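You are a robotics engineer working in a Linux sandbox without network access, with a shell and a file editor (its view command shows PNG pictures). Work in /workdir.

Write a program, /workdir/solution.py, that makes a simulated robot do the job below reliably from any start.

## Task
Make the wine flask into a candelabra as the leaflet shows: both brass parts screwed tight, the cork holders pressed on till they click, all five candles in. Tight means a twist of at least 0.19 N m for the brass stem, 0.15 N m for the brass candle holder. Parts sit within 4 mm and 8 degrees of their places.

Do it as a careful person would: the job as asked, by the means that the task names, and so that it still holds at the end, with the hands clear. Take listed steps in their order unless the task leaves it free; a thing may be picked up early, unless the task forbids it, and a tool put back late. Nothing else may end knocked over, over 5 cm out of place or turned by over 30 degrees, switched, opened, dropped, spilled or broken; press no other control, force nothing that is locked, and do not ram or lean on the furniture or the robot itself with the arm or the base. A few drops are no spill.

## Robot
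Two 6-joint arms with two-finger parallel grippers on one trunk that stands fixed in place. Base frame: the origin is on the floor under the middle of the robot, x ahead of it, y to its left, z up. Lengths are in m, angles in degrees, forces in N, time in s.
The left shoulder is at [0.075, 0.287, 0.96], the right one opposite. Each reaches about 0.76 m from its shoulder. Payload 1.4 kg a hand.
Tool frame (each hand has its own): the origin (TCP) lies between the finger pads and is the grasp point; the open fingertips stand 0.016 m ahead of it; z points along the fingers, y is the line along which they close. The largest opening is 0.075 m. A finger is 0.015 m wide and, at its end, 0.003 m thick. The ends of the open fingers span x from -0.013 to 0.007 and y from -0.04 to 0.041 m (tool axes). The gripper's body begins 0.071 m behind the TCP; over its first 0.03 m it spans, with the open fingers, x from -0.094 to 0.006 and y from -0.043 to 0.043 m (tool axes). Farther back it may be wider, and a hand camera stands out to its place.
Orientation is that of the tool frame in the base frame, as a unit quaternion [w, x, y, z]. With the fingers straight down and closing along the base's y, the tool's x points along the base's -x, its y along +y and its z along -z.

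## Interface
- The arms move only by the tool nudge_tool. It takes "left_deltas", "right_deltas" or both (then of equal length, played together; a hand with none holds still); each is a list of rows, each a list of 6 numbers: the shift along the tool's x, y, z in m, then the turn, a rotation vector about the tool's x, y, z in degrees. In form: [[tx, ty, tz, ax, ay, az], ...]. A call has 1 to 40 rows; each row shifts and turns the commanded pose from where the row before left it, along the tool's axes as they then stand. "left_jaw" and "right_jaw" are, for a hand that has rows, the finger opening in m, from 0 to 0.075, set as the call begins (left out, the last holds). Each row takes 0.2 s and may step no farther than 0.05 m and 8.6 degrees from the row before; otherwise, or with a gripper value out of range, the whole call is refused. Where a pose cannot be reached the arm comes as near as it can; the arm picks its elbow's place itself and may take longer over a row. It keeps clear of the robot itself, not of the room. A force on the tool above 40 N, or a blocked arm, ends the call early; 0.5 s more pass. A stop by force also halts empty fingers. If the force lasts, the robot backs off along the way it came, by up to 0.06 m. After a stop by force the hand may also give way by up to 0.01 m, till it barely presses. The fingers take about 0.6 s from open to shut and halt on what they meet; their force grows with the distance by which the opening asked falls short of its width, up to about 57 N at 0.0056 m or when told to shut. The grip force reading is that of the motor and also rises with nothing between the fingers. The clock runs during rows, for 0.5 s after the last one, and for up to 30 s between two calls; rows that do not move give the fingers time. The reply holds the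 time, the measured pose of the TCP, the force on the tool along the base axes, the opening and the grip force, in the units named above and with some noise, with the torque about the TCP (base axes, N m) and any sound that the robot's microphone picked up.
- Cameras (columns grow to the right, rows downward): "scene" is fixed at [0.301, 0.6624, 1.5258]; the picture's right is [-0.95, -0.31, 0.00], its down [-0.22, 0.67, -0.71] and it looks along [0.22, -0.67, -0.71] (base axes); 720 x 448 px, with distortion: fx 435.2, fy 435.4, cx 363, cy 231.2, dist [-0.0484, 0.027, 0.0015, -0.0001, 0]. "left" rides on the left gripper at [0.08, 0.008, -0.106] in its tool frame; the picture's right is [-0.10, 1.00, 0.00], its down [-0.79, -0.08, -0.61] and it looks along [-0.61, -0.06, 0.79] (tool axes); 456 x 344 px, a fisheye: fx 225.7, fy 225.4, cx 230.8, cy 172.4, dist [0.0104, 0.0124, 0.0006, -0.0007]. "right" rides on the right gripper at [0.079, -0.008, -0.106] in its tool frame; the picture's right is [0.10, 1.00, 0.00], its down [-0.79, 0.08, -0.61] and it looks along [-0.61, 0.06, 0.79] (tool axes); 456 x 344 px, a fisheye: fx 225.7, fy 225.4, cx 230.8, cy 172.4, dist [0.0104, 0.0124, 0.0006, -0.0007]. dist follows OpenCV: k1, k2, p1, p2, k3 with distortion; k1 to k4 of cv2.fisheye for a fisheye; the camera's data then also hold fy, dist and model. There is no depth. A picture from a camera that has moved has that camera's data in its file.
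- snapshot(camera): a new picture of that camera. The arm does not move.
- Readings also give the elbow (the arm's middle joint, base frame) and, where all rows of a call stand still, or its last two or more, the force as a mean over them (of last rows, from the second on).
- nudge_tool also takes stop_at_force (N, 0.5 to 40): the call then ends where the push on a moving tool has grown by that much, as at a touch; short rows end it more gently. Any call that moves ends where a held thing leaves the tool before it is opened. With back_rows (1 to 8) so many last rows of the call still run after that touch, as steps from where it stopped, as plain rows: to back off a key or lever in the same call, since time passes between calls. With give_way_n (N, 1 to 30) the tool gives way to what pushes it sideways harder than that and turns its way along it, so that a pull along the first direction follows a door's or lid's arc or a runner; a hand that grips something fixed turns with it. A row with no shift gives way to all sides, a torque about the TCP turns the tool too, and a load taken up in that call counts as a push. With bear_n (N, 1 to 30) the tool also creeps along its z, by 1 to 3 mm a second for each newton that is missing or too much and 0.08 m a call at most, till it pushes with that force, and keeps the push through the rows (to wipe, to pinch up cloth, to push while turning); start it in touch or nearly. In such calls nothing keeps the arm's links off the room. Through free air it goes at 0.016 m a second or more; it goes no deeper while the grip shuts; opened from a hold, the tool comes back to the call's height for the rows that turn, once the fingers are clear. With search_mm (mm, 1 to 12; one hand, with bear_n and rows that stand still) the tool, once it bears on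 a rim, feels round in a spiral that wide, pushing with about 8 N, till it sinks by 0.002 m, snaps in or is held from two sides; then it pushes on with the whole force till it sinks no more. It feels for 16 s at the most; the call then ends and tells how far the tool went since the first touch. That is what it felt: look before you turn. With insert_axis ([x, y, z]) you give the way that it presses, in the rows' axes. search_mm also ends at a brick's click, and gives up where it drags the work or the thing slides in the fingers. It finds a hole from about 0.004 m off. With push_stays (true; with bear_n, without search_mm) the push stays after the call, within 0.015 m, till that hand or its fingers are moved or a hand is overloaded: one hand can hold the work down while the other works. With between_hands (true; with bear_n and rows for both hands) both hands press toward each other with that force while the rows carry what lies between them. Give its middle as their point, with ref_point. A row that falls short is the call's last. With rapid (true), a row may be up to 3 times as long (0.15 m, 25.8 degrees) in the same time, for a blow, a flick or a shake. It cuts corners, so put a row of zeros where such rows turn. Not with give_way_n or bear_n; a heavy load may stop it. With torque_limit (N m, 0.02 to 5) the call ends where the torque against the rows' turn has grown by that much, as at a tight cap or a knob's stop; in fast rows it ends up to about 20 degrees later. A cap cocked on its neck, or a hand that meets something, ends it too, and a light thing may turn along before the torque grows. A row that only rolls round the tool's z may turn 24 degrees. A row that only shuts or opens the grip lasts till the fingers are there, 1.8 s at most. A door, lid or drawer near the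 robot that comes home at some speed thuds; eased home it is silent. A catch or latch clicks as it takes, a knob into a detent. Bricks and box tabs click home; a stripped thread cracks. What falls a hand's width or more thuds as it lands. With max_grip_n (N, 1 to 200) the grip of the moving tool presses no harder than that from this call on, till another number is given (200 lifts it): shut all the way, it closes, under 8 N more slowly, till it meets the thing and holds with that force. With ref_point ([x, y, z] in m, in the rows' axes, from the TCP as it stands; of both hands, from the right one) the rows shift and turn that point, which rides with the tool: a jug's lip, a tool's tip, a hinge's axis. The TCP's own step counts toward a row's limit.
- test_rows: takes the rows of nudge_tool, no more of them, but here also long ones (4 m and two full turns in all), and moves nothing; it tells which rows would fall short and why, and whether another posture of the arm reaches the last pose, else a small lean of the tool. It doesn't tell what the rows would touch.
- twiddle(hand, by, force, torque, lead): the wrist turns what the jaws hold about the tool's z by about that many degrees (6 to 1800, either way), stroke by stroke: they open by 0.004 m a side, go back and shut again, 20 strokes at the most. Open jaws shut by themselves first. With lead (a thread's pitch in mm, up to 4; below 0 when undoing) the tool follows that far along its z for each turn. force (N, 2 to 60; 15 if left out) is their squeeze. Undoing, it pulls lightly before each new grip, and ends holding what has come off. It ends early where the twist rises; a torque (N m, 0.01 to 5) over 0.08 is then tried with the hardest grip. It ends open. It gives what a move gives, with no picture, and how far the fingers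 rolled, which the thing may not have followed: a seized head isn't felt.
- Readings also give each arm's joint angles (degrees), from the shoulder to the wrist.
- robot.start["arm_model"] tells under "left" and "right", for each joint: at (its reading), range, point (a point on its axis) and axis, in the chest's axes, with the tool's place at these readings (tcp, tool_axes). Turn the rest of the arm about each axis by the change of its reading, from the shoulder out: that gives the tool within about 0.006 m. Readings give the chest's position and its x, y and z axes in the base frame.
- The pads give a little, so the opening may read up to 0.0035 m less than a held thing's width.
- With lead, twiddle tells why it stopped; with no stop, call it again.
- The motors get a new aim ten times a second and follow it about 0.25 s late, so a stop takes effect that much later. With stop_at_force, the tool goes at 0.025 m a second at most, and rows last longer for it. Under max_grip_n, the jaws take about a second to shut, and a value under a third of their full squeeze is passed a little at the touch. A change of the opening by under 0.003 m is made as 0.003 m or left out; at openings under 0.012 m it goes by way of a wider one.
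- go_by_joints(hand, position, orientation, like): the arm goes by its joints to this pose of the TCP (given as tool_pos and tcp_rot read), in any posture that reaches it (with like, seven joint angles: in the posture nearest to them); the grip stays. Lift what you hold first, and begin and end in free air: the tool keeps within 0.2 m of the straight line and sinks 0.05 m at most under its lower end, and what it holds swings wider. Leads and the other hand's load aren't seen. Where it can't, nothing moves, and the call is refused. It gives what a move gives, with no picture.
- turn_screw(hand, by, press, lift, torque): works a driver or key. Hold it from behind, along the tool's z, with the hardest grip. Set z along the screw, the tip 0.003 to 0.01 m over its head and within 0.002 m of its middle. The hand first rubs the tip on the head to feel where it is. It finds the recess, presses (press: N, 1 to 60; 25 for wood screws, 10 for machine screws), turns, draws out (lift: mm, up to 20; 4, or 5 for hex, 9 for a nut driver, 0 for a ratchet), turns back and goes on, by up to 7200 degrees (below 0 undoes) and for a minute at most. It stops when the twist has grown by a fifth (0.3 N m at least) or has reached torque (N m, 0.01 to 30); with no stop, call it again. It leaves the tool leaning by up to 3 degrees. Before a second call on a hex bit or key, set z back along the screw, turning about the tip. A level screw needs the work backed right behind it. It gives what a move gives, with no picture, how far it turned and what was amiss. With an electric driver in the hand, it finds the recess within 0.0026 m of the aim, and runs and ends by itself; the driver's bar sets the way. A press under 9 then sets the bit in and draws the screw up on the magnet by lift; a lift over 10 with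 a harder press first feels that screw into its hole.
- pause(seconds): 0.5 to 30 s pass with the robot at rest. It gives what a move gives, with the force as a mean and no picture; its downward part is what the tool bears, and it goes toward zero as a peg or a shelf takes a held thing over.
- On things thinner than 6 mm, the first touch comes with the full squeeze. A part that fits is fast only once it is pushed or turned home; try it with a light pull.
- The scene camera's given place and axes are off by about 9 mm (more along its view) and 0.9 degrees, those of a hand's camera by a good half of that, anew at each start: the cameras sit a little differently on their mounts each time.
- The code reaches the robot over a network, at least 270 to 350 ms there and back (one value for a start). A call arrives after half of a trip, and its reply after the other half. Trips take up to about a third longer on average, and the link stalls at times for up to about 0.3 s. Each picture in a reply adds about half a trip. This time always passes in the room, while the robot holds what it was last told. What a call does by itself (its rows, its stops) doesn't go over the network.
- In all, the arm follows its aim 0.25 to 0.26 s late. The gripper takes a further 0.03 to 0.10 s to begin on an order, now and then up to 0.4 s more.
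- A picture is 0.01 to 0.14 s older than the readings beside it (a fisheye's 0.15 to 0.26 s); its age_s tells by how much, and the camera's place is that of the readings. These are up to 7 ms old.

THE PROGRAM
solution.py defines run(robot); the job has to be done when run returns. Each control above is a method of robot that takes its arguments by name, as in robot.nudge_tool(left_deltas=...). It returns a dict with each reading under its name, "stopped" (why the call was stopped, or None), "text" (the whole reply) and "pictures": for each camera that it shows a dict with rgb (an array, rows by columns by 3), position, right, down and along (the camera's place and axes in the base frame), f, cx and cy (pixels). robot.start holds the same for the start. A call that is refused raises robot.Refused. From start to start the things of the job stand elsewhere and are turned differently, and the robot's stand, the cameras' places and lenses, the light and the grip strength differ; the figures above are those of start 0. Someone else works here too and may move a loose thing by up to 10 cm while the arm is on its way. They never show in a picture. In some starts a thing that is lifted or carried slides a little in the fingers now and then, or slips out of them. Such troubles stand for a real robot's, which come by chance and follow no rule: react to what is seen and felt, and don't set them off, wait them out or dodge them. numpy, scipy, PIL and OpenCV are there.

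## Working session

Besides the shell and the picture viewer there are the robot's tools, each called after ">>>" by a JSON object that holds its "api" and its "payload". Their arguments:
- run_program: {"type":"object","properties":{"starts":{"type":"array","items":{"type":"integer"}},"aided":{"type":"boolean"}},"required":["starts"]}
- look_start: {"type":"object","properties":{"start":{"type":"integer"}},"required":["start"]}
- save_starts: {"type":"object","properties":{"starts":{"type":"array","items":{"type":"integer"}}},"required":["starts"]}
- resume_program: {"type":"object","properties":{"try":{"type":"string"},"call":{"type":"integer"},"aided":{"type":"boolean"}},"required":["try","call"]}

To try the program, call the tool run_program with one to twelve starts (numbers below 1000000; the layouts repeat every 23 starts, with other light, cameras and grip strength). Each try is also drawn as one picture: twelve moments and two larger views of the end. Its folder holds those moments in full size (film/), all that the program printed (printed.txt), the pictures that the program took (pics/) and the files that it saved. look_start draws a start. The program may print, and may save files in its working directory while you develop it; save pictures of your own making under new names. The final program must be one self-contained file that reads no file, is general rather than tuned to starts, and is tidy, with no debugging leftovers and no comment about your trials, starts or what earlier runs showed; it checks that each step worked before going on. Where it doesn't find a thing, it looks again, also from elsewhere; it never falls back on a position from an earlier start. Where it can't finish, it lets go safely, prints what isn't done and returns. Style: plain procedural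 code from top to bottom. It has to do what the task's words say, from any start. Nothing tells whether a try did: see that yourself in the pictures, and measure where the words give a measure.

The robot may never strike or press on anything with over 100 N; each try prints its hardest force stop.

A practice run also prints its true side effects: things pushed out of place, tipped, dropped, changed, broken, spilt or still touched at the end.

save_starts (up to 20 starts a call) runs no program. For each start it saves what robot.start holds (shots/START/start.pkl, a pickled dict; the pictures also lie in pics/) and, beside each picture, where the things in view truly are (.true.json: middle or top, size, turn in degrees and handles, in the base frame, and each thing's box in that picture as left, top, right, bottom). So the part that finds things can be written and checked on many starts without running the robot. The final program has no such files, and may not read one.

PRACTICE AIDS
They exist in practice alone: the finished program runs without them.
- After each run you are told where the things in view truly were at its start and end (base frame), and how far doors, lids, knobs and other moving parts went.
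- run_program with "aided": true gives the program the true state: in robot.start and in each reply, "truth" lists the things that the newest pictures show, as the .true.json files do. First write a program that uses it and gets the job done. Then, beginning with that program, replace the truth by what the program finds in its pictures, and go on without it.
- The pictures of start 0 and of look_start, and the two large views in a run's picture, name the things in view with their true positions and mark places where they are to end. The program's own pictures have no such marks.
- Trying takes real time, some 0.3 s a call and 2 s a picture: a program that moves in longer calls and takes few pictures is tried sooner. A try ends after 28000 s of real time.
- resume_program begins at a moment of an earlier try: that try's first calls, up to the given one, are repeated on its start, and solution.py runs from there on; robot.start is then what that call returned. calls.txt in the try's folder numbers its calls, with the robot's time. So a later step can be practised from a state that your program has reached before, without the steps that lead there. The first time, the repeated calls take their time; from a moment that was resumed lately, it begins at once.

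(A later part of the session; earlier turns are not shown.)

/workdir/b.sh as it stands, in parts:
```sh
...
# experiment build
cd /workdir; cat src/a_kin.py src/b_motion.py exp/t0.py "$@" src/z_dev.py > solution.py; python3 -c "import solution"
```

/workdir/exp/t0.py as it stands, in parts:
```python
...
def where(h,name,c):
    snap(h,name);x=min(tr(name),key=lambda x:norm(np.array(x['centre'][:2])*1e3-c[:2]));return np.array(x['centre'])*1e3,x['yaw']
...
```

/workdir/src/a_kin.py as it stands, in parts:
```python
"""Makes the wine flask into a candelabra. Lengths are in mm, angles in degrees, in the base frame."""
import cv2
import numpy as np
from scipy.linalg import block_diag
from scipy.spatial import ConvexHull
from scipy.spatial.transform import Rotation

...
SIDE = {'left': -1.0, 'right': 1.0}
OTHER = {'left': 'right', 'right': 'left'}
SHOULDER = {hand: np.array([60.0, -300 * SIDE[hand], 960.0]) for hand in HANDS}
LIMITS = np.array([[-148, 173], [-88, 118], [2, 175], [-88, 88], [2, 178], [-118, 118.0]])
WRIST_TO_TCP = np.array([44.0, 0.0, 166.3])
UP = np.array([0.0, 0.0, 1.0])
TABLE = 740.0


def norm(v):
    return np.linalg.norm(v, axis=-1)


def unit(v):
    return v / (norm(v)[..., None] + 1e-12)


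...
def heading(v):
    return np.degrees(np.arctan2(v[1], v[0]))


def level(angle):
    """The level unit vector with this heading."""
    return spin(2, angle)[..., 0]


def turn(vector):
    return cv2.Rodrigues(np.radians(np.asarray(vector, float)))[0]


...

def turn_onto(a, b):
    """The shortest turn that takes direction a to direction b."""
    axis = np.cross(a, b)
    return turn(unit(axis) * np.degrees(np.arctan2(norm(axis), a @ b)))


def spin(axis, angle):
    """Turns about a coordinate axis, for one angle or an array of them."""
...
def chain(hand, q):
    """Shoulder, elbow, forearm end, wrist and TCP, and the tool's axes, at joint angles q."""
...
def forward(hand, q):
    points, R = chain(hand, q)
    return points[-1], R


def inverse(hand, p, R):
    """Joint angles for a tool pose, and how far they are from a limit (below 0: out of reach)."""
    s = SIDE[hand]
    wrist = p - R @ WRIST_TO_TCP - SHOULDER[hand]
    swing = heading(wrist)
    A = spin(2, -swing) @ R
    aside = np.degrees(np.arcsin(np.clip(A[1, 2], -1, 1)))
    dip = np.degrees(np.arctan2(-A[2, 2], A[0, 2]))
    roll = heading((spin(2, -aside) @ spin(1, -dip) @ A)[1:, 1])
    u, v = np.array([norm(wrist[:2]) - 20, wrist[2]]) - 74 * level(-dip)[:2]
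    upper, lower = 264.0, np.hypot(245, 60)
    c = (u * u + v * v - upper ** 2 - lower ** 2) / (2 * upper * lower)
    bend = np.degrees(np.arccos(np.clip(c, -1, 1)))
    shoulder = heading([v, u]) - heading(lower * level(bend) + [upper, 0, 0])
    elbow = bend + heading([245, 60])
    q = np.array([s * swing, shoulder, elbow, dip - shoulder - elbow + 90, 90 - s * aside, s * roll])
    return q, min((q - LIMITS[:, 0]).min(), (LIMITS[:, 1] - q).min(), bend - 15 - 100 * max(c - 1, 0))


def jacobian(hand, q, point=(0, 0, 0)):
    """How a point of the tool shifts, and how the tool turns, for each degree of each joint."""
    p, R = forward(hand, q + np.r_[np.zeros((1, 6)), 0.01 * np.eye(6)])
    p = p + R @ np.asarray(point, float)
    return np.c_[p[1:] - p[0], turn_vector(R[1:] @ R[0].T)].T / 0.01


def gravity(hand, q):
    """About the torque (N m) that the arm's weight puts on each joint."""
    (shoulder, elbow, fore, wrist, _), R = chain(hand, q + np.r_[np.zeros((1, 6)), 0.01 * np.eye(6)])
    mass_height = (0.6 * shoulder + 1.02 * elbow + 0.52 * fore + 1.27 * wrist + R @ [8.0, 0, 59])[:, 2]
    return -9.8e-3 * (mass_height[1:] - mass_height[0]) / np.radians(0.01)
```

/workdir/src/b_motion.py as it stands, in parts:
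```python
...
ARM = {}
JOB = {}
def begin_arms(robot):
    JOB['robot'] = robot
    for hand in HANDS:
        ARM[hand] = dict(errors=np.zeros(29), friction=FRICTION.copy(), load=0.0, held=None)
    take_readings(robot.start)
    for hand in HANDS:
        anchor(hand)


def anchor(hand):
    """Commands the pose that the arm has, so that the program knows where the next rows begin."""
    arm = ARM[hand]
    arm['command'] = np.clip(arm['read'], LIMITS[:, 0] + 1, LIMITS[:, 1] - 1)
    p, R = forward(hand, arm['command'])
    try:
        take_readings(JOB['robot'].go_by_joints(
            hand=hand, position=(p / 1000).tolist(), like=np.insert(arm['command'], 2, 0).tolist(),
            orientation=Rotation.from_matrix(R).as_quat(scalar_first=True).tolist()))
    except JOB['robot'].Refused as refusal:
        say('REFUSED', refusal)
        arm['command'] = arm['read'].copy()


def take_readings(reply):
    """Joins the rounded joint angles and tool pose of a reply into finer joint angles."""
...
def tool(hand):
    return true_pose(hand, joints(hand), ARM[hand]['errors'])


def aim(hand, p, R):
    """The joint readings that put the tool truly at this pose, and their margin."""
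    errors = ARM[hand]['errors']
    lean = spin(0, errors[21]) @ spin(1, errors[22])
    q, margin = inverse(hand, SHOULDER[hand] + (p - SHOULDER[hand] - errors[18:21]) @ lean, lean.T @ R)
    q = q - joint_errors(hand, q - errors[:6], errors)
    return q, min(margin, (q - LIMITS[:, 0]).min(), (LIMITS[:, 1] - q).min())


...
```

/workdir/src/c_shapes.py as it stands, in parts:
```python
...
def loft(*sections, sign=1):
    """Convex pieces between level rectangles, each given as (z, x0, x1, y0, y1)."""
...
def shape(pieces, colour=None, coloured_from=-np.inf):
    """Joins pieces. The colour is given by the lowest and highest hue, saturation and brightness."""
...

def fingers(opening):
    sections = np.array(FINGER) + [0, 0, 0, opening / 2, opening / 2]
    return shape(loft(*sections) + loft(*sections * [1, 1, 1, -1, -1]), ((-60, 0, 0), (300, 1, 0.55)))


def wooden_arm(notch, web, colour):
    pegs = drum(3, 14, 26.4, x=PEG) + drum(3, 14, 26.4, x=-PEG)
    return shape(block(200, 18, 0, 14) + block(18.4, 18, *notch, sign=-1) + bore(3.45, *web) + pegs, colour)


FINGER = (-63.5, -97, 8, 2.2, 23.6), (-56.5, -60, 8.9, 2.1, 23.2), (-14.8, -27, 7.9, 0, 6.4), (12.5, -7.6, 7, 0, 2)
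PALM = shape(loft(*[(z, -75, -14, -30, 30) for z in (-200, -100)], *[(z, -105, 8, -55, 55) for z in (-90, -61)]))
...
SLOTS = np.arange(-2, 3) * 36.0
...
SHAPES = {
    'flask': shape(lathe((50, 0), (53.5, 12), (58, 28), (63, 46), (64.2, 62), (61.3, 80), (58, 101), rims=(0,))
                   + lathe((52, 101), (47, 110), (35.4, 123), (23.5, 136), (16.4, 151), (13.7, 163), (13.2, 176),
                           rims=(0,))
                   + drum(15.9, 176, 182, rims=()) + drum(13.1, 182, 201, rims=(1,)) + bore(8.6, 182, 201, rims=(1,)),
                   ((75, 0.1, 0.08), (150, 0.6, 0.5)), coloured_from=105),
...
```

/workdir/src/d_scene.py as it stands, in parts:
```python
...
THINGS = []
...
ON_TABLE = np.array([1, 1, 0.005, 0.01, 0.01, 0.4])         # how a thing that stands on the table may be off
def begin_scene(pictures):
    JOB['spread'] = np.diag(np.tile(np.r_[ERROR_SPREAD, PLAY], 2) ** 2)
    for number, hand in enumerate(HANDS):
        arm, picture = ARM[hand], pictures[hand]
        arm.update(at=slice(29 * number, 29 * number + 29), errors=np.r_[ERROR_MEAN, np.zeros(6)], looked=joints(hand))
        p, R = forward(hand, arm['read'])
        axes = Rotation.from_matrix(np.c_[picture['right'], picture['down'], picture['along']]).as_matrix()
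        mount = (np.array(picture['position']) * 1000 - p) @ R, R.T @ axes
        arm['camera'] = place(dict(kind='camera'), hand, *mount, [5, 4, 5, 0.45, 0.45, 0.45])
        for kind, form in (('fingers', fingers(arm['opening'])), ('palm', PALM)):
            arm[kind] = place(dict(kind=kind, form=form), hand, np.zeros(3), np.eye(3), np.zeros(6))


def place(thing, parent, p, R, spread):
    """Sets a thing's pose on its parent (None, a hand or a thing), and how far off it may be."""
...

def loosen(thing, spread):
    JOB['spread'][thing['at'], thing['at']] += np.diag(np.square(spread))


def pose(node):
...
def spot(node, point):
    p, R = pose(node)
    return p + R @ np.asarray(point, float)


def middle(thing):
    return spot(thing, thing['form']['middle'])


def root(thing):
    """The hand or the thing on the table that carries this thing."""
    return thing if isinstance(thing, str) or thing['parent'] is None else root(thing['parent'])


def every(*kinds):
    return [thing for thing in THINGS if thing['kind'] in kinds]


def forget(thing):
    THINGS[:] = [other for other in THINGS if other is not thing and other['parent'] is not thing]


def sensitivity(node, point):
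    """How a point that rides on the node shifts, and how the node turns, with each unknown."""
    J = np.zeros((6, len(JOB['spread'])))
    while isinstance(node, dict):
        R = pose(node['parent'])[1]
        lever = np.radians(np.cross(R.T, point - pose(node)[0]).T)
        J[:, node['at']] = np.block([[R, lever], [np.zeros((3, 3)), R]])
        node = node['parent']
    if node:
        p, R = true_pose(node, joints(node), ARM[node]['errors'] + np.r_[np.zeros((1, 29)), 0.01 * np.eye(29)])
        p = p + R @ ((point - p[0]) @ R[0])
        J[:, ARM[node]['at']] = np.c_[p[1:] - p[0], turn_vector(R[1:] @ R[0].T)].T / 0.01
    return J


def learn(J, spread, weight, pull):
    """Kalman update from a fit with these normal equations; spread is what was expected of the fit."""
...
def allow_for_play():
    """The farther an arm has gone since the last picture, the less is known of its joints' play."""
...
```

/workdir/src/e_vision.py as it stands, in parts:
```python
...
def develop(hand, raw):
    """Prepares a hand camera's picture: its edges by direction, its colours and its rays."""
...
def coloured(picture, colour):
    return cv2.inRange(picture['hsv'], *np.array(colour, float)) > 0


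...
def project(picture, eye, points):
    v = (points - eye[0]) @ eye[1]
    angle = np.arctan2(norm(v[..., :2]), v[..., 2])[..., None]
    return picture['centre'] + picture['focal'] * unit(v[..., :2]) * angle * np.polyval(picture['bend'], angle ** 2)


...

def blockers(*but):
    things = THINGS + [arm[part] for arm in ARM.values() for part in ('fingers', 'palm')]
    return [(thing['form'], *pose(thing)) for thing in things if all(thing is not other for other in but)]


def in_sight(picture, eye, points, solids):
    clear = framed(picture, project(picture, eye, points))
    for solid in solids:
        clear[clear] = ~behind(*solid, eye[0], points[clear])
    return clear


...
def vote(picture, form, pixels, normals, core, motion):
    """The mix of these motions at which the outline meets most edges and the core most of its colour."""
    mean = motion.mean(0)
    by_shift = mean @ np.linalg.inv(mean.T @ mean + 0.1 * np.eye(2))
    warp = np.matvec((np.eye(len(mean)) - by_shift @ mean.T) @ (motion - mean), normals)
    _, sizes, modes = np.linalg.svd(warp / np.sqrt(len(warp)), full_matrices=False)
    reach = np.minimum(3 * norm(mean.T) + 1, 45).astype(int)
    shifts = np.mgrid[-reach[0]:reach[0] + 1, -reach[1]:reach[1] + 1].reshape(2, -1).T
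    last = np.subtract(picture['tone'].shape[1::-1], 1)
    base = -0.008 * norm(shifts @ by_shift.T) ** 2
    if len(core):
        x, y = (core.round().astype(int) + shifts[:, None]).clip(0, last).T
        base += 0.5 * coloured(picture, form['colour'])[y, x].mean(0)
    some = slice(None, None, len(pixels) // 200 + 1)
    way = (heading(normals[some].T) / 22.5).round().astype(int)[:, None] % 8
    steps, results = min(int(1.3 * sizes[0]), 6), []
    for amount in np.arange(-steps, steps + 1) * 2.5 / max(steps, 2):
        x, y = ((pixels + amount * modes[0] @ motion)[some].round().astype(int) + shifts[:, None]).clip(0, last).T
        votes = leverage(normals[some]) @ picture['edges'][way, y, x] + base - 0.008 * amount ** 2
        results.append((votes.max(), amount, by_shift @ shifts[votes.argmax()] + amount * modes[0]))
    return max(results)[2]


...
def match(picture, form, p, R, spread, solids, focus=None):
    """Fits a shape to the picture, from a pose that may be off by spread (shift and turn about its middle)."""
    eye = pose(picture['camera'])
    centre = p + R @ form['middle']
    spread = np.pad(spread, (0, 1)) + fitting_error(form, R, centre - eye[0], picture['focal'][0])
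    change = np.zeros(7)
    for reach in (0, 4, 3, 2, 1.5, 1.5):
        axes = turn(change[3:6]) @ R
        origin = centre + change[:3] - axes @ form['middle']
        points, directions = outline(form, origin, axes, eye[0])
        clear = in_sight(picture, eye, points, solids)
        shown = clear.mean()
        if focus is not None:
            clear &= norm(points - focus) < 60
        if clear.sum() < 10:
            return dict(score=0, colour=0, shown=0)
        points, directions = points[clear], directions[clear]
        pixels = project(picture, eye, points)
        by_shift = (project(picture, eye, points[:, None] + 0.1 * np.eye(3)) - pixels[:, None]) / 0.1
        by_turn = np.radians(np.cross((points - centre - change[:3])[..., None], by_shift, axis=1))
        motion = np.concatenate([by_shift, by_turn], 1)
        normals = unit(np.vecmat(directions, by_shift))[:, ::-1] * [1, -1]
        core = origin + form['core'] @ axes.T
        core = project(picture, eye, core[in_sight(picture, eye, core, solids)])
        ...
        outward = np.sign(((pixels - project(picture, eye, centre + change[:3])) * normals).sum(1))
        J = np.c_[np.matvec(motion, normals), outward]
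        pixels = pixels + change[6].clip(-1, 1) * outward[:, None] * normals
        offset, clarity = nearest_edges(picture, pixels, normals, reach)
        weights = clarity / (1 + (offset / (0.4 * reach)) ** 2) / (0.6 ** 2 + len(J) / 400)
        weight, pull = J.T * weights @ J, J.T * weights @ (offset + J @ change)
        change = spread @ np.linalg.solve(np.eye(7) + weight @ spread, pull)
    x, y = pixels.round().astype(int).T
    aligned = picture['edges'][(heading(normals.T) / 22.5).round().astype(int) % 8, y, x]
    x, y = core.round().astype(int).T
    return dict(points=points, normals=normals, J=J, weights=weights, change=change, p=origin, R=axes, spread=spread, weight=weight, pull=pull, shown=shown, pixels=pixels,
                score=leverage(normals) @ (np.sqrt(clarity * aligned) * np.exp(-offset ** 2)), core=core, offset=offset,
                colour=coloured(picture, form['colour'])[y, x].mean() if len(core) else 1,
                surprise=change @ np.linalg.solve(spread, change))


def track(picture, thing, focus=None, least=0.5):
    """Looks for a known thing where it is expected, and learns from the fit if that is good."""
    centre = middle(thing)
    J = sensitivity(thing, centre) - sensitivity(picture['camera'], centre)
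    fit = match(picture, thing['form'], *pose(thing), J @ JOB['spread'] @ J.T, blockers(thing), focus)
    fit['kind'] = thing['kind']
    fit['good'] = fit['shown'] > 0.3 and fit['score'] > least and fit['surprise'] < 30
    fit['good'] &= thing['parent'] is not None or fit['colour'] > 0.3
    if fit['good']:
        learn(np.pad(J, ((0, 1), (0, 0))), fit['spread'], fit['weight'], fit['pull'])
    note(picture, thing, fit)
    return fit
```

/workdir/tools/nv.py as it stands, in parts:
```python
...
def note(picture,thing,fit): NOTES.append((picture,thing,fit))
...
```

View /workdir/v/a.png

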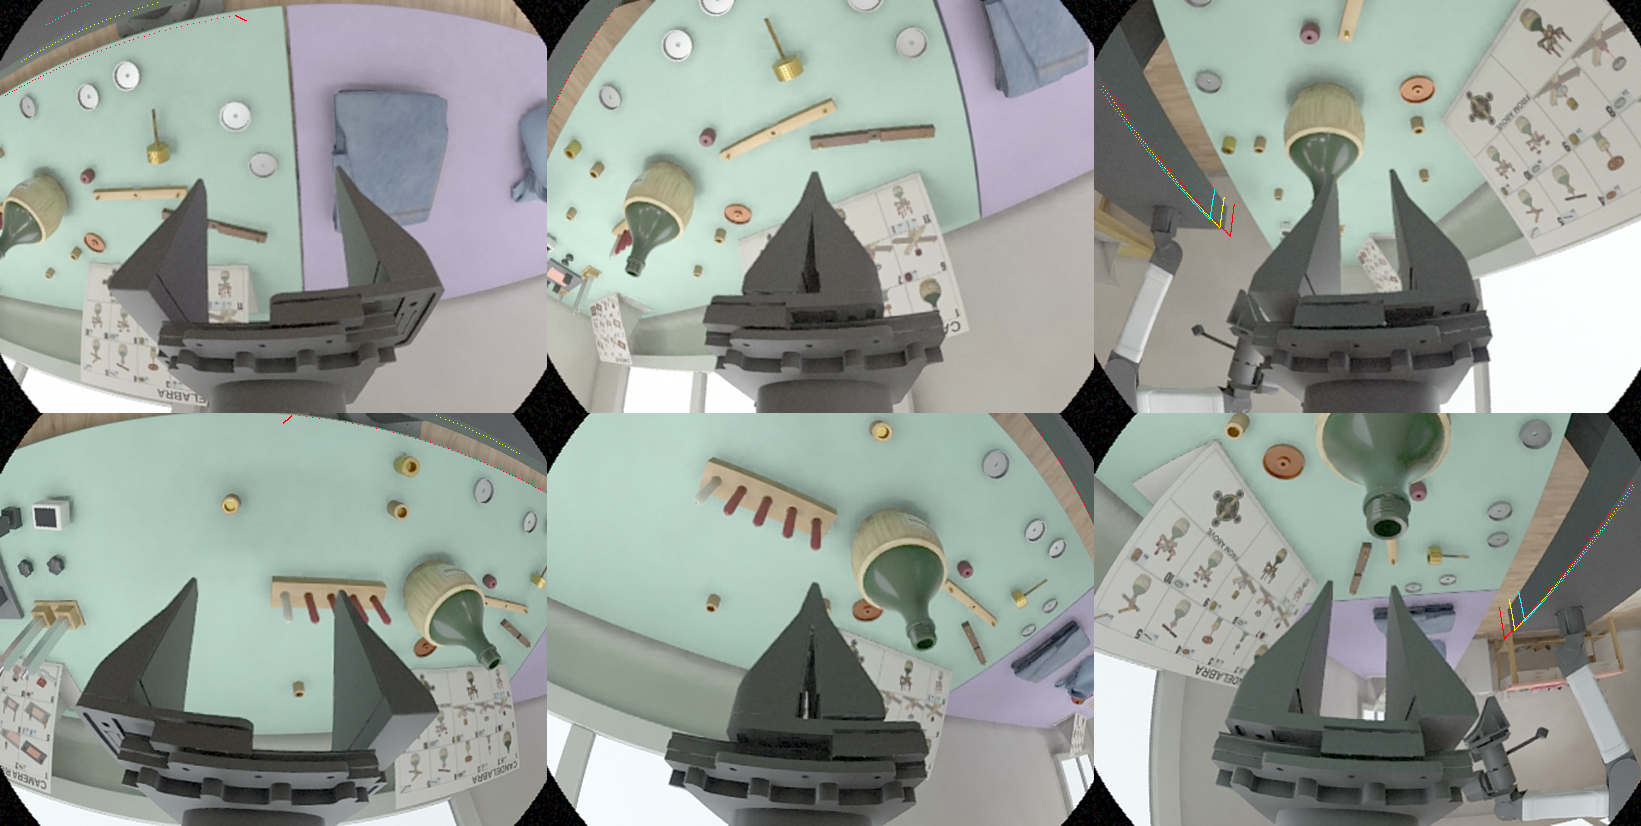

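```bash
cd /workdir && python3 - <<'E'
def cut(s,a,b,new):
    i=s.index(a);j=s.index(b,i) if b else len(s);return s[:i]+new+s[j:]
s=open('src/a_kin.py').read()
s=s.replace("np.arctan2(v[1], v[0])","np.arctan2(v[..., 1], v[..., 0])")
s=s.replace("from scipy.spatial import ConvexHull\n","from scipy.sparse.csgraph import dijkstra\nfrom scipy.spatial import ConvexHull\nfrom scipy.spatial.distance import cdist\n")
s=s.replace("TABLE = 740.0\n","TABLE = 740.0\nDICE = np.random.default_rng(0)\n")
s=cut(s,'def inverse','def jacobian','''def inverse(hand, p, R):
    """Joint angles for a tool pose, and how far they are from a limit (below 0: out of reach)."""
    s = SIDE[hand]
    wrist = p - R @ WRIST_TO_TCP - SHOULDER[hand]
    swing = heading(wrist)
    A = spin(2, -swing) @ R
    aside = np.degrees(np.arcsin(np.clip(A[..., 1, 2], -1, 1)))
    dip = -heading(A[..., ::2, 2])
    roll = heading((spin(2, -aside) @ spin(1, -dip) @ A)[..., 1:, 1])
    span = np.stack([norm(wrist[..., :2]) - 20, wrist[..., 2]], -1) - 74 * level(-dip)[..., :2]
    upper, lower = 264.0, np.hypot(245, 60)
    c = (norm(span) ** 2 - upper ** 2 - lower ** 2) / (2 * upper * lower)
    bend = np.degrees(np.arccos(np.clip(c, -1, 1)))
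    shoulder = 90 - heading(span) - heading(lower * level(bend) + [upper, 0, 0])
    elbow = bend + np.degrees(np.arctan2(60, 245))
    q = np.stack([s * swing, shoulder, elbow, dip - shoulder - elbow + 90, 90 - s * aside, s * roll], -1)
    return q, np.minimum(leeway(q), bend - 15 - 100 * np.maximum(c - 1, 0))


def leeway(q):
    return np.minimum(q - LIMITS[:, 0], LIMITS[:, 1] - q).min(-1)


def nudged(values):
    """The values, then copies with each in turn a hundredth larger."""
    return values[..., None, :] + 0.01 * np.eye(values.shape[-1] + 1)[:, 1:]


''')
s=s.replace("forward(hand, q + np.r_[np.zeros((1, 6)), 0.01 * np.eye(6)])","forward(hand, nudged(q))").replace("chain(hand, q + np.r_[np.zeros((1, 6)), 0.01 * np.eye(6)])","chain(hand, nudged(q))")
s=s.replace("59])[:, 2]","59])[..., 2]").replace("mass_height[1:] - mass_height[0]","mass_height[..., 1:] - mass_height[..., :1]")
s=s.replace('''def turn_onto(a, b):
    """The shortest turn that takes direction a to direction b."""
    axis = np.cross(a, b)
    return turn(unit(axis) * np.degrees(np.arctan2(norm(axis), a @ b)))
''','''def between(a, b):
    return np.degrees(np.arctan2(norm(np.cross(a, b)), np.vecdot(a, b)))


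def turn_onto(a, b):
    """The shortest turn that takes direction a to direction b."""
    return turn(unit(np.cross(a, b)) * between(a, b))
''')
open('src/a_kin.py','w').write(s)

s=open('src/b_motion.py').read()
s=s.replace("    return q, min(margin, (q - LIMITS[:, 0]).min(), (LIMITS[:, 1] - q).min())","    return q, np.minimum(margin, leeway(q))")
s=s.replace('''            arm['command'] = arm['read'].copy()
            raise RuntimeError''','''            anchor(hand)
            raise RuntimeError''')
open('src/b_motion.py','w').write(s+'\n')

s=open('src/d_scene.py').read()
s=s.replace("ARM[node]['errors'] + np.r_[np.zeros((1, 29)), 0.01 * np.eye(29)]","nudged(ARM[node]['errors'])")
s=s.replace("place(dict(kind='camera'), hand","place(dict(number=-1), hand").replace("dict(kind=kind, form=form), hand","dict(number=-1, kind=kind, form=form), hand")
s=s.replace('''def loosen(''','''def add(kind, parent, p, R, spread):
    thing = dict(number=len(JOB['spread']), kind=kind, form=SHAPES[kind], belief=0.0, tints=[], mounted=False)
    THINGS.append(place(thing, parent, p, R, spread))
    return thing


def hang(thing, parent, spread):
    """Lets a thing ride on another parent from now on."""
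    (p, R), (origin, axes) = pose(thing), pose(parent)
    place(thing, parent, (p - origin) @ axes, axes.T @ R, spread)


def loosen(''')
s=cut(s,'def root','def every','')
s=cut(s,'def forget','def sensitivity','''def others(*things):
    return [thing for thing in THINGS if thing not in things]


def forget(thing):
    THINGS[:] = [other for other in others(thing) if other['parent'] is not thing]


def clearance(points, things):
    """About how far each point is from the nearest of these things."""
    least = np.full(points.shape[:-1], 70.0)
    for thing in things:
        form, (p, R) = thing['form'], pose(thing)
        local = (points - p) @ R
        near = (abs(local - form['middle']) < form['size'] / 2 + 70).all(-1)
        beyond = abs(local[near][:, None] - form['bounds'][:, :3]) - form['bounds'][:, 3:6]
        aside = norm(beyond[..., :2].clip(0)) - form['bounds'][:, 6]
        least[near] = np.minimum(least[near], np.hypot(aside.clip(0), beyond[..., 2].clip(0)).min(1, initial=70))
    return least


''')
open('src/d_scene.py','w').write(s+'\n')

s=open('src/e_vision.py').read()
s=s.replace("heading(normals[some].T)","heading(normals[some])").replace("heading(normals.T)","heading(normals)")
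s=cut(s,'def blockers','def in_sight','''def blockers(hand, *but):
    """All that can be in the way of a hand's camera; the other hand's fingers are taken a little stouter."""
    things = others(*but) + [part for part in (ARM[hand]['fingers'], ARM[hand]['palm']) if part not in but]
    solids = [(thing['form'], *pose(thing)) for thing in things]
    return solids + [(form, *tool(OTHER[hand])) for form in (PALM, fingers(round(ARM[OTHER[hand]]['opening']), 2))]


''')
s=s.replace("    centre = p + R @ form['middle']\n    spread","    pivot = form['middle'] if focus is None else (focus - p) @ R\n    centre = p + R @ pivot\n    spread").replace("origin = centre + change[:3] - axes @ form['middle']","origin = centre + change[:3] - axes @ pivot")
s=s.replace("(shift and turn about its middle)","(shift and turn at its focus)")
s=s.replace("return dict(score=0, colour=0, shown=0)","return dict(score=0, colour=0, shown=0, surprise=0)")
s=s.replace("                surprise=change @","                tint=np.median(picture['hsv'][y, x] @ [0.01, 1, 0]) if len(core) else 1,\n                surprise=change @")
s=cut(s,'def track',None,'''def track(picture, thing, focus=None, least=0.5, upsets=()):
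    """Looks for a thing where it is expected, or else as upset by one of these spreads, and learns from a good fit."""
    centre = middle(thing) if focus is None else focus
    J = sensitivity(thing, centre) - sensitivity(picture['camera'], centre)
    own, solids, best = J[:, thing['at']], blockers(picture['hand'], thing), None
    for upset in (np.zeros(6), *upsets):
        spread = J @ JOB['spread'] @ J.T + own * np.square(upset) @ own.T
        fit = match(picture, thing['form'], *pose(thing), spread, solids, focus)
        fit.update(upset=upset, merit=fit['score'] - 0.004 * fit['surprise'])
        if best is None or fit['merit'] > best['merit'] + 0.05:
            best = fit
    best['good'] = best['score'] > least and best['surprise'] < 30
    best['good'] &= thing['parent'] is not None or (best['colour'] > 0.3 and best['shown'] > 0.4)
    if best['good']:
        loosen(thing, best['upset'])
        learn(np.pad(J, ((0, 1), (0, 0))), best['spread'], best['weight'], best['pull'])
    note(picture, thing, best)
    return best


def photograph(hand):
    reply = JOB['robot'].snapshot(camera=hand)
    take_readings(reply)
    allow_for_play()
    return develop(hand, reply['pictures'][hand])


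''')
open('src/e_vision.py','w').write(s)

s=open('src/c_shapes.py').read()
s=cut(s,'def fingers','def wooden_arm','''@cache
def fingers(opening, stout=0):
    sections = np.array(FINGER) + [2 * stout, -2 * stout, stout, opening / 2, opening / 2 + stout]
    return shape(loft(*sections) + loft(*sections * [1, 1, 1, -1, -1]), ((-60, 0, 0), (300, 1, 0.55)))


''')
open('src/c_shapes.py','w').write(s)
s=open('src/a_kin.py').read().replace('import cv2\n','from functools import cache\n\nimport cv2\n');open('src/a_kin.py','w').write(s)
E
cat > src/f_survey.py <<'E'
# ---------------------------------------------------------------- finding the things on the table

KIT = dict(flask=1, rack=1, pan=1, bead=1, stem=1, pale=1, dark=1, dish=5, holder=1, cork=4, red=4, white=1)
TABLE_GREEN = (125, 0.14, 0.4), (178, 0.36, 9)
TABLE_LILAC = (235, 0.14, 0.4), (285, 0.4, 9)
PAPER = (-60, 0, 0.4), (300, 0.13, 9)
CELL = 5
GRID = np.stack(np.mgrid[100:950:CELL, -660:650:CELL, TABLE:TABLE + 1], -1)[:, :, 0]


def ground(picture, height=0.0):
    """Where each pixel's ray comes down to this height over the table."""
    eye, axes = pose(picture['camera'])
    rays = picture['rays'] @ axes.T
    return eye + rays * (TABLE + height - eye[2]) / np.minimum(rays[..., 2:], -0.01)


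def bare(picture):
    return (coloured(picture, TABLE_GREEN) | coloured(picture, TABLE_LILAC)) & picture['framed']


def on_grid(layer, points):
    cells = ((points - GRID[0, 0])[..., :2] / CELL + 0.5).clip(0, np.subtract(layer.shape, 1)).astype(int)
    return layer[cells[..., 0], cells[..., 1]]


def depth_in(region):
    return CELL * cv2.distanceTransform(np.uint8(region), cv2.DIST_L2, 5).clip(0, 200)


def chart(picture):
    """Maps the table: how far each cell is from its edge, from anything on it and from the leaflet."""
    eye = pose(picture['camera'])
    layers = np.uint8(np.dstack([bare(picture), coloured(picture, PAPER)]))
    layers = cv2.remap(layers, project(picture, eye, GRID).astype(np.float32), None, cv2.INTER_NEAREST)
    layers *= norm(GRID - eye[0])[..., None] < 2 * (eye[0][2] - TABLE)
    JOB['bare'] = JOB.get('bare', False) | (cv2.morphologyEx(layers[..., 0], cv2.MORPH_OPEN, np.ones((4, 4))) > 0)
    paper = cv2.morphologyEx(layers[..., 1], cv2.MORPH_CLOSE, np.ones((3, 3)))
    JOB['paper'] = JOB.get('paper', False) | (cv2.morphologyEx(paper, cv2.MORPH_OPEN, np.ones((4, 4))) > 0)
    table = np.zeros_like(paper)
    wide = np.argwhere(cv2.morphologyEx(np.uint8(JOB['bare']), cv2.MORPH_OPEN, np.ones((15, 15))))
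    if len(wide):
        cv2.fillConvexPoly(table, cv2.convexHull(np.int32(wide[:, ::-1])), 1)
    _, labels, stats, _ = cv2.connectedComponentsWithStats(np.uint8(JOB['paper'] & ~JOB['bare']))
    leaflet = (labels > 0) & (stats[labels, cv2.CC_STAT_AREA] > 400) & (GRID[..., 0] > 450)
    JOB.update(inside=depth_in(np.pad(table[1:-1, 1:-1], 1)), free=depth_in(JOB['bare']), leaflet=depth_in(~leaflet))


def unexplained(picture):
    """The pixels that look at the table and show no known thing."""
    points = ground(picture)[::2, ::2]
    clear = on_grid(JOB['inside'], points) > 10
    clear[clear] = in_sight(picture, pose(picture['camera']), points[clear], blockers(picture['hand']))
    return cv2.erode(cv2.resize(np.uint8(clear), picture['tone'].shape[1::-1]), np.ones((3, 3))) > 0


def settle(kind, centre, R):
    """The nearest pose in which a part with its middle over this point rests on the table."""
    form = SHAPES[kind]
    if abs(R[2, 2]) > 0.7:
        R = turn_onto(R[:, 2], np.sign(R[2, 2]) * UP) @ R
    elif kind in ('dark', 'pale'):
        R = turn_onto(R[:, 1], np.sign(R[2, 1]) * UP) @ R
    else:
        R = spin(2, heading(R[:, 2])) @ spin(1, 90)
    return np.r_[centre[:2], TABLE + abs(R[2]) @ form['size'] / 2] - R @ form['middle'], R


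def resting(kind, points, fallen):
    """The poses in which a part may rest so as to cover these points."""
    form = SHAPES[kind]
    lengthwise = heading(np.linalg.eigh(np.cov(points[:, :2].T))[1][:, 1])
    ways = [spin(2, lengthwise)]
    if kind in ('red', 'white'):
        ways = list(spin(2, lengthwise + np.array([0, 180])) @ spin(1, 90))
    elif kind == 'stem' or (fallen and kind in ('bead', 'holder', 'cork')):
        ways += list(spin(2, np.arange(0, 360, 20)) @ spin(1, 90))
    elif fallen and kind in ('dark', 'pale'):
        ways += list(ways[0] @ spin(0, [-90, 90]))
    if fallen and kind in ('pan', 'dish', 'holder', 'cork', 'dark', 'pale'):
        ways.append(ways[0] @ spin(0, 180))
    return [settle(kind, points.mean(0) + R @ (form['middle'] - form['core'].mean(0)), R) for R in ways]


def candidates(picture, kind, clear):
    """Fits of one kind of part to the patches of its colour that the table surrounds."""
    form, solids, eye = SHAPES[kind], blockers(picture['hand']), pose(picture['camera'])[0]
    alike = coloured(picture, form['colour'])
    patches = cv2.morphologyEx(np.uint8(alike & clear), cv2.MORPH_OPEN, np.ones((2, 2)))
    count, labels = cv2.connectedComponents(cv2.morphologyEx(patches, cv2.MORPH_CLOSE, np.ones((4, 4))))
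    places = ground(picture, 125 if kind == 'flask' else 0.6 * form['size'].min())
    spread = np.diag((ON_TABLE * (12 + form['size'].max() / 25)) ** 2 + np.array([0, 0, 8, 2, 2, 0]) ** 2)
    for label in range(1, count):
        points = places[labels == label]
        extent = norm(np.ptp(points, axis=0)) / form['size'].max()
        if len(points) < 25 or not 0.4 < extent < 3.5 or norm(points.mean(0) - eye) > min(560, 3 * (eye[2] - TABLE)):
            continue
        fits = [match(picture, form, p, R, spread, solids) for p, R in resting(kind, points, kind in JOB['fallen'])]
        fit = dict(max(fits, key=lambda fit: (fit['score'] + 0.2 * fit['colour']) * (fit['shown'] > 0.7)), kind=kind)
        note(picture, None, fit)
        if fit['shown'] > 0.7 and fit['score'] > 0.58 and fit['colour'] > 0.5:
            hull = cv2.fillConvexPoly(np.zeros_like(patches), cv2.convexHull(np.int32(fit['pixels'])), 1)
            ring = cv2.dilate(hull, np.ones((13, 13))) > cv2.dilate(hull, np.ones((7, 7)))
            if bare(picture)[ring].mean() > 0.35 + (alike & ~hull.astype(bool))[ring].mean():
                yield fit


def confirm(thing, fit):
    """Keeps count of how well a thing was seen, and tells brass from cork by its tint."""
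    thing['belief'] = min(thing['belief'] + fit['score'], 2 + fit['score'])
    if thing['kind'] in ('holder', 'cork') and fit['shown'] > 0.8:
        thing['tints'].append(fit['tint'])
        thing['kind'] = 'holder' if np.mean(thing['tints']) > 1.03 else 'cork'
        thing['form'] = SHAPES[thing['kind']]


def discover(picture):
    """Adds the parts that the picture shows and that aren't known yet: first those that hide others."""
    eye = pose(picture['camera'])[0]
    small = ['stem', 'pan', 'bead', 'holder', 'cork', 'dish', *JOB['fallen'] & {'red', 'white'}]
    for kinds in (['flask'], ['rack', 'pale', 'dark'], small):
        clear = unexplained(picture)
        fits = [fit for kind in kinds for fit in candidates(picture, kind, clear)]
        for fit in sorted(fits, key=lambda fit: 0.01 * fit['surprise'] - fit['score'] - 0.3 * fit['colour']):
            kind, form = fit['kind'], SHAPES[fit['kind']]
            ray = fit['p'] + fit['R'] @ form['middle'] - eye
            p, R = settle(kind, eye, fit['R'])
            p[:2] += ray[:2] * (p + R @ form['middle'] - eye)[2] / ray[2]
            if clearance(p + form['core'] @ R.T, THINGS).min() < 1:
                continue
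            thing = add(kind, None, p, R, ON_TABLE * 5)
            J = sensitivity(picture['camera'], p) * (ON_TABLE > 0.1)[:, None]
            J[:, thing['at']] += np.eye(6)
            JOB['spread'][thing['at']] = J @ JOB['spread']
            JOB['spread'][:, thing['at']] = JOB['spread'] @ J.T
            for x in SLOTS if kind == 'rack' else ():
                add('red', thing, [x, 0, 5], np.eye(3), [0.5, 0.5, 0.3, 1, 1, 0])
            fit = track(picture, thing)
            if fit['good']:
                confirm(thing, fit)
            else:
                forget(thing)


def take_bearings(picture, *but):
    """Tracks what rests on the table, which tells where the camera truly is. Returns the things with their fits."""
    eye = pose(picture['camera'])[0]
    near = [thing for kind in KIT for thing in every(kind)
            if thing['parent'] is None and thing not in but and norm(thing['p'] - eye) < 560]
    return [(thing, track(picture, thing, least=0.55)) for thing in near]


def study(picture):
    """Takes in all that a picture of the table shows."""
    hand = picture['hand']
    if not ARM[hand]['held']:
        track(picture, ARM[hand]['fingers'], least=0.45)
    for thing, fit in take_bearings(picture):
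        if fit['good']:
            confirm(thing, fit)
        elif fit['shown'] > 0.8 and fit['score'] < 0.45 and not thing['mounted']:
            thing['belief'] -= 1.2 - fit['colour']
            if thing['belief'] < 0:
                forget(thing)
    chart(picture)
    discover(picture)
    for rack in every('rack'):
        candles = [thing for thing in THINGS if thing['parent'] is rack]
        if len(candles) == len(SLOTS):
            tell_white(picture, candles)
    eye = pose(picture['camera'])
    seen = norm(GRID - eye[0]) < min(520, 2.5 * (eye[0][2] - TABLE))
    seen[seen] = in_sight(picture, eye, GRID[seen], blockers(hand))
    JOB['unseen'] *= np.where(depth_in(seen) > 20, 0.2, 1)


def tell_white(picture, candles):
    """The white candle is the one that has shown the least red."""
    eye, red = pose(picture['camera']), coloured(picture, SHAPES['red']['colour'])
    for candle in candles:
        points = np.linspace(spot(candle, 25 * UP), spot(candle, 70 * UP), 10)
        points = points[in_sight(picture, eye, points, blockers(picture['hand'], candle))]
        x, y = project(picture, eye, points).round().astype(int).T
        candle['tints'] += list(red[y, x] - 0.5)
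    white = min(candles, key=lambda candle: sum(candle['tints']))
    for candle in candles:
        candle['kind'] = 'white' if candle is white else 'red'
        candle['form'] = SHAPES[candle['kind']]


E
```

```text
(no output)
```

```bash
cd /workdir && ls -la . src tools exp && wc -l src/* && cat b.sh py par
```

```text
.:
total 80
drwxr-xr-x 11 agent agent  4096 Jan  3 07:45 .
drwxr-xr-x 22 root  root   4096 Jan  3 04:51 ..
-rwxr-xr-x  1 agent agent   149 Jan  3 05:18 b.sh
drwxr-xr-x  2 agent agent  4096 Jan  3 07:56 exp
drwxr-xr-x  2 agent agent  4096 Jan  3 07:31 old
-rwxr-xr-x  1 agent agent   109 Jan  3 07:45 par
drwxr-xr-x  2 agent agent  4096 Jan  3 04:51 pics
-rwxr-xr-x  1 agent agent   119 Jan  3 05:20 py
drwxr-xr-x 53 agent agent  4096 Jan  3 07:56 runs
drwxr-xr-x 28 agent agent  4096 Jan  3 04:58 shots
-rw-r--r--  1 agent agent 22495 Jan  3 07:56 solution.py
drwxr-xr-x  2 agent agent  4096 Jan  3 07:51 src
drwxr-xr-x  3 agent agent  4096 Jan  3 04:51 start0
drwxr-xr-x  2 agent agent  4096 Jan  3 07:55 tools
drwxr-xr-x  2 agent agent  4096 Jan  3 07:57 v

exp:
total 72
drwxr-xr-x  2 agent agent 4096 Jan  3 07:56 .
drwxr-xr-x 11 agent agent 4096 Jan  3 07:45 ..
-rw-r--r--  1 agent agent 1895 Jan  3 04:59 base.py
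-rw-r--r--  1 agent agent 1445 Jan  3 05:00 e1.py
-rw-r--r--  1 agent agent 2323 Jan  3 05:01 e2.py
-rw-r--r--  1 agent agent  820 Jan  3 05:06 e3.py
-rw-r--r--  1 agent agent 1285 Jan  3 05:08 e4.py
-rw-r--r--  1 agent agent 2763 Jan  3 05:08 kin.py
-rw-r--r--  1 agent agent 7620 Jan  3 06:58 t0.py
-rw-r--r--  1 agent agent 1495 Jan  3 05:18 t1.py
-rw-r--r--  1 agent agent 1142 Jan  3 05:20 t2.py
-rw-r--r--  1 agent agent  627 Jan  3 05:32 t3.py
-rw-r--r--  1 agent agent  298 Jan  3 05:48 t4.py
-rw-r--r--  1 agent agent 1447 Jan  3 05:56 t5.py
-rw-r--r--  1 agent agent 1214 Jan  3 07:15 t6.py
-rw-r--r--  1 agent agent  533 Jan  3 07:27 t7.py
-rw-r--r--  1 agent agent  863 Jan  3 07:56 t8.py

src:
total 68
drwxr-xr-x  2 agent agent  4096 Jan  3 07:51 .
drwxr-xr-x 11 agent agent  4096 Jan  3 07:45 ..
-rw-r--r--  1 agent agent  4708 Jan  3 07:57 a_kin.py
-rw-r--r--  1 agent agent  7518 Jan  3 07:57 b_motion.py
-rw-r--r--  1 agent agent  5692 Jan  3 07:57 c_shapes.py
-rw-r--r--  1 agent agent  5538 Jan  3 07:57 d_scene.py
-rw-r--r--  1 agent agent 11789 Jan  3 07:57 e_vision.py
-rw-r--r--  1 agent agent  9632 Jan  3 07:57 f_survey.py
-rw-r--r--  1 agent agent  2306 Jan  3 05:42 z_dev.py

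tools:
total 140
drwxr-xr-x  2 agent agent 4096 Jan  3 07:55 .
drwxr-xr-x 11 agent agent 4096 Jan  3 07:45 ..
-rw-r--r--  1 agent agent  499 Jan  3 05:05 an1.py
-rw-r--r--  1 agent agent 1952 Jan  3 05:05 an2.py
-rw-r--r--  1 agent agent 2589 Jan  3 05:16 an3.py
-rw-r--r--  1 agent agent 1441 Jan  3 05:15 an4.py
-rw-r--r--  1 agent agent  702 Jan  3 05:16 an5.py
-rw-r--r--  1 agent agent 8786 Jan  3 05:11 ba.py
-rw-r--r--  1 agent agent 1677 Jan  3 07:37 calib.py
-rw-r--r--  1 agent agent  792 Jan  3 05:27 calls.py
-rw-r--r--  1 agent agent 1109 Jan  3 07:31 dv.py
-rw-r--r--  1 agent agent  534 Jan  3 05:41 fine.py
-rw-r--r--  1 agent agent 2232 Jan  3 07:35 fitfinger.py
-rw-r--r--  1 agent agent 3042 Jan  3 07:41 fitshape.py
-rw-r--r--  1 agent agent  873 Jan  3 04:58 geo.py
-rw-r--r--  1 agent agent 4658 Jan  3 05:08 kk.py
-rw-r--r--  1 agent agent 4358 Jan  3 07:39 nv.py
-rw-r--r--  1 agent agent 1067 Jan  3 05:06 ortho.py
-rw-r--r--  1 agent agent 1158 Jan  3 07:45 s1.py
-rw-r--r--  1 agent agent  359 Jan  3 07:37 s2.py
-rw-r--r--  1 agent agent  906 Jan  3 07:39 s3.py
-rw-r--r--  1 agent agent 2227 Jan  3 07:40 s4.py
-rw-r--r--  1 agent agent  272 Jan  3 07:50 s5.py
-rw-r--r--  1 agent agent  590 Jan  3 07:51 s6.py
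-rw-r--r--  1 agent agent  425 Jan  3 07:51 s7.py
-rw-r--r--  1 agent agent  564 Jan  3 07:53 s8.py
-rw-r--r--  1 agent agent  480 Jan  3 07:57 s9.py
-rw-r--r--  1 agent agent 1472 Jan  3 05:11 sheet.py
-rw-r--r--  1 agent agent  708 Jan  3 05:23 side.py
-rw-r--r--  1 agent agent  824 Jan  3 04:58 tab.py
-rw-r--r--  1 agent agent  977 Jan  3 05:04 vis0.py
  138 src/a_kin.py
  180 src/b_motion.py
  106 src/c_shapes.py
  134 src/d_scene.py
  212 src/e_vision.py
  190 src/f_survey.py
   65 src/z_dev.py
 1025 total
#!/bin/bash
# experiment build
cd /workdir; cat src/a_kin.py src/b_motion.py exp/t0.py "$@" src/z_dev.py > solution.py; python3 -c "import solution"
#!/bin/bash
rm -f /workdir/v/a.png; PYTHONPATH=$PYTHONPATH:/workdir/tools:/workdir OPENBLAS_NUM_THREADS=1 python3 "$@"
#!/bin/bash
(./py $1 "range(0,23,2)" > v/o1 2>&1 & ./py $1 "range(1,23,2)" > v/o2 2>&1; wait); cat v/o1 v/o2
```

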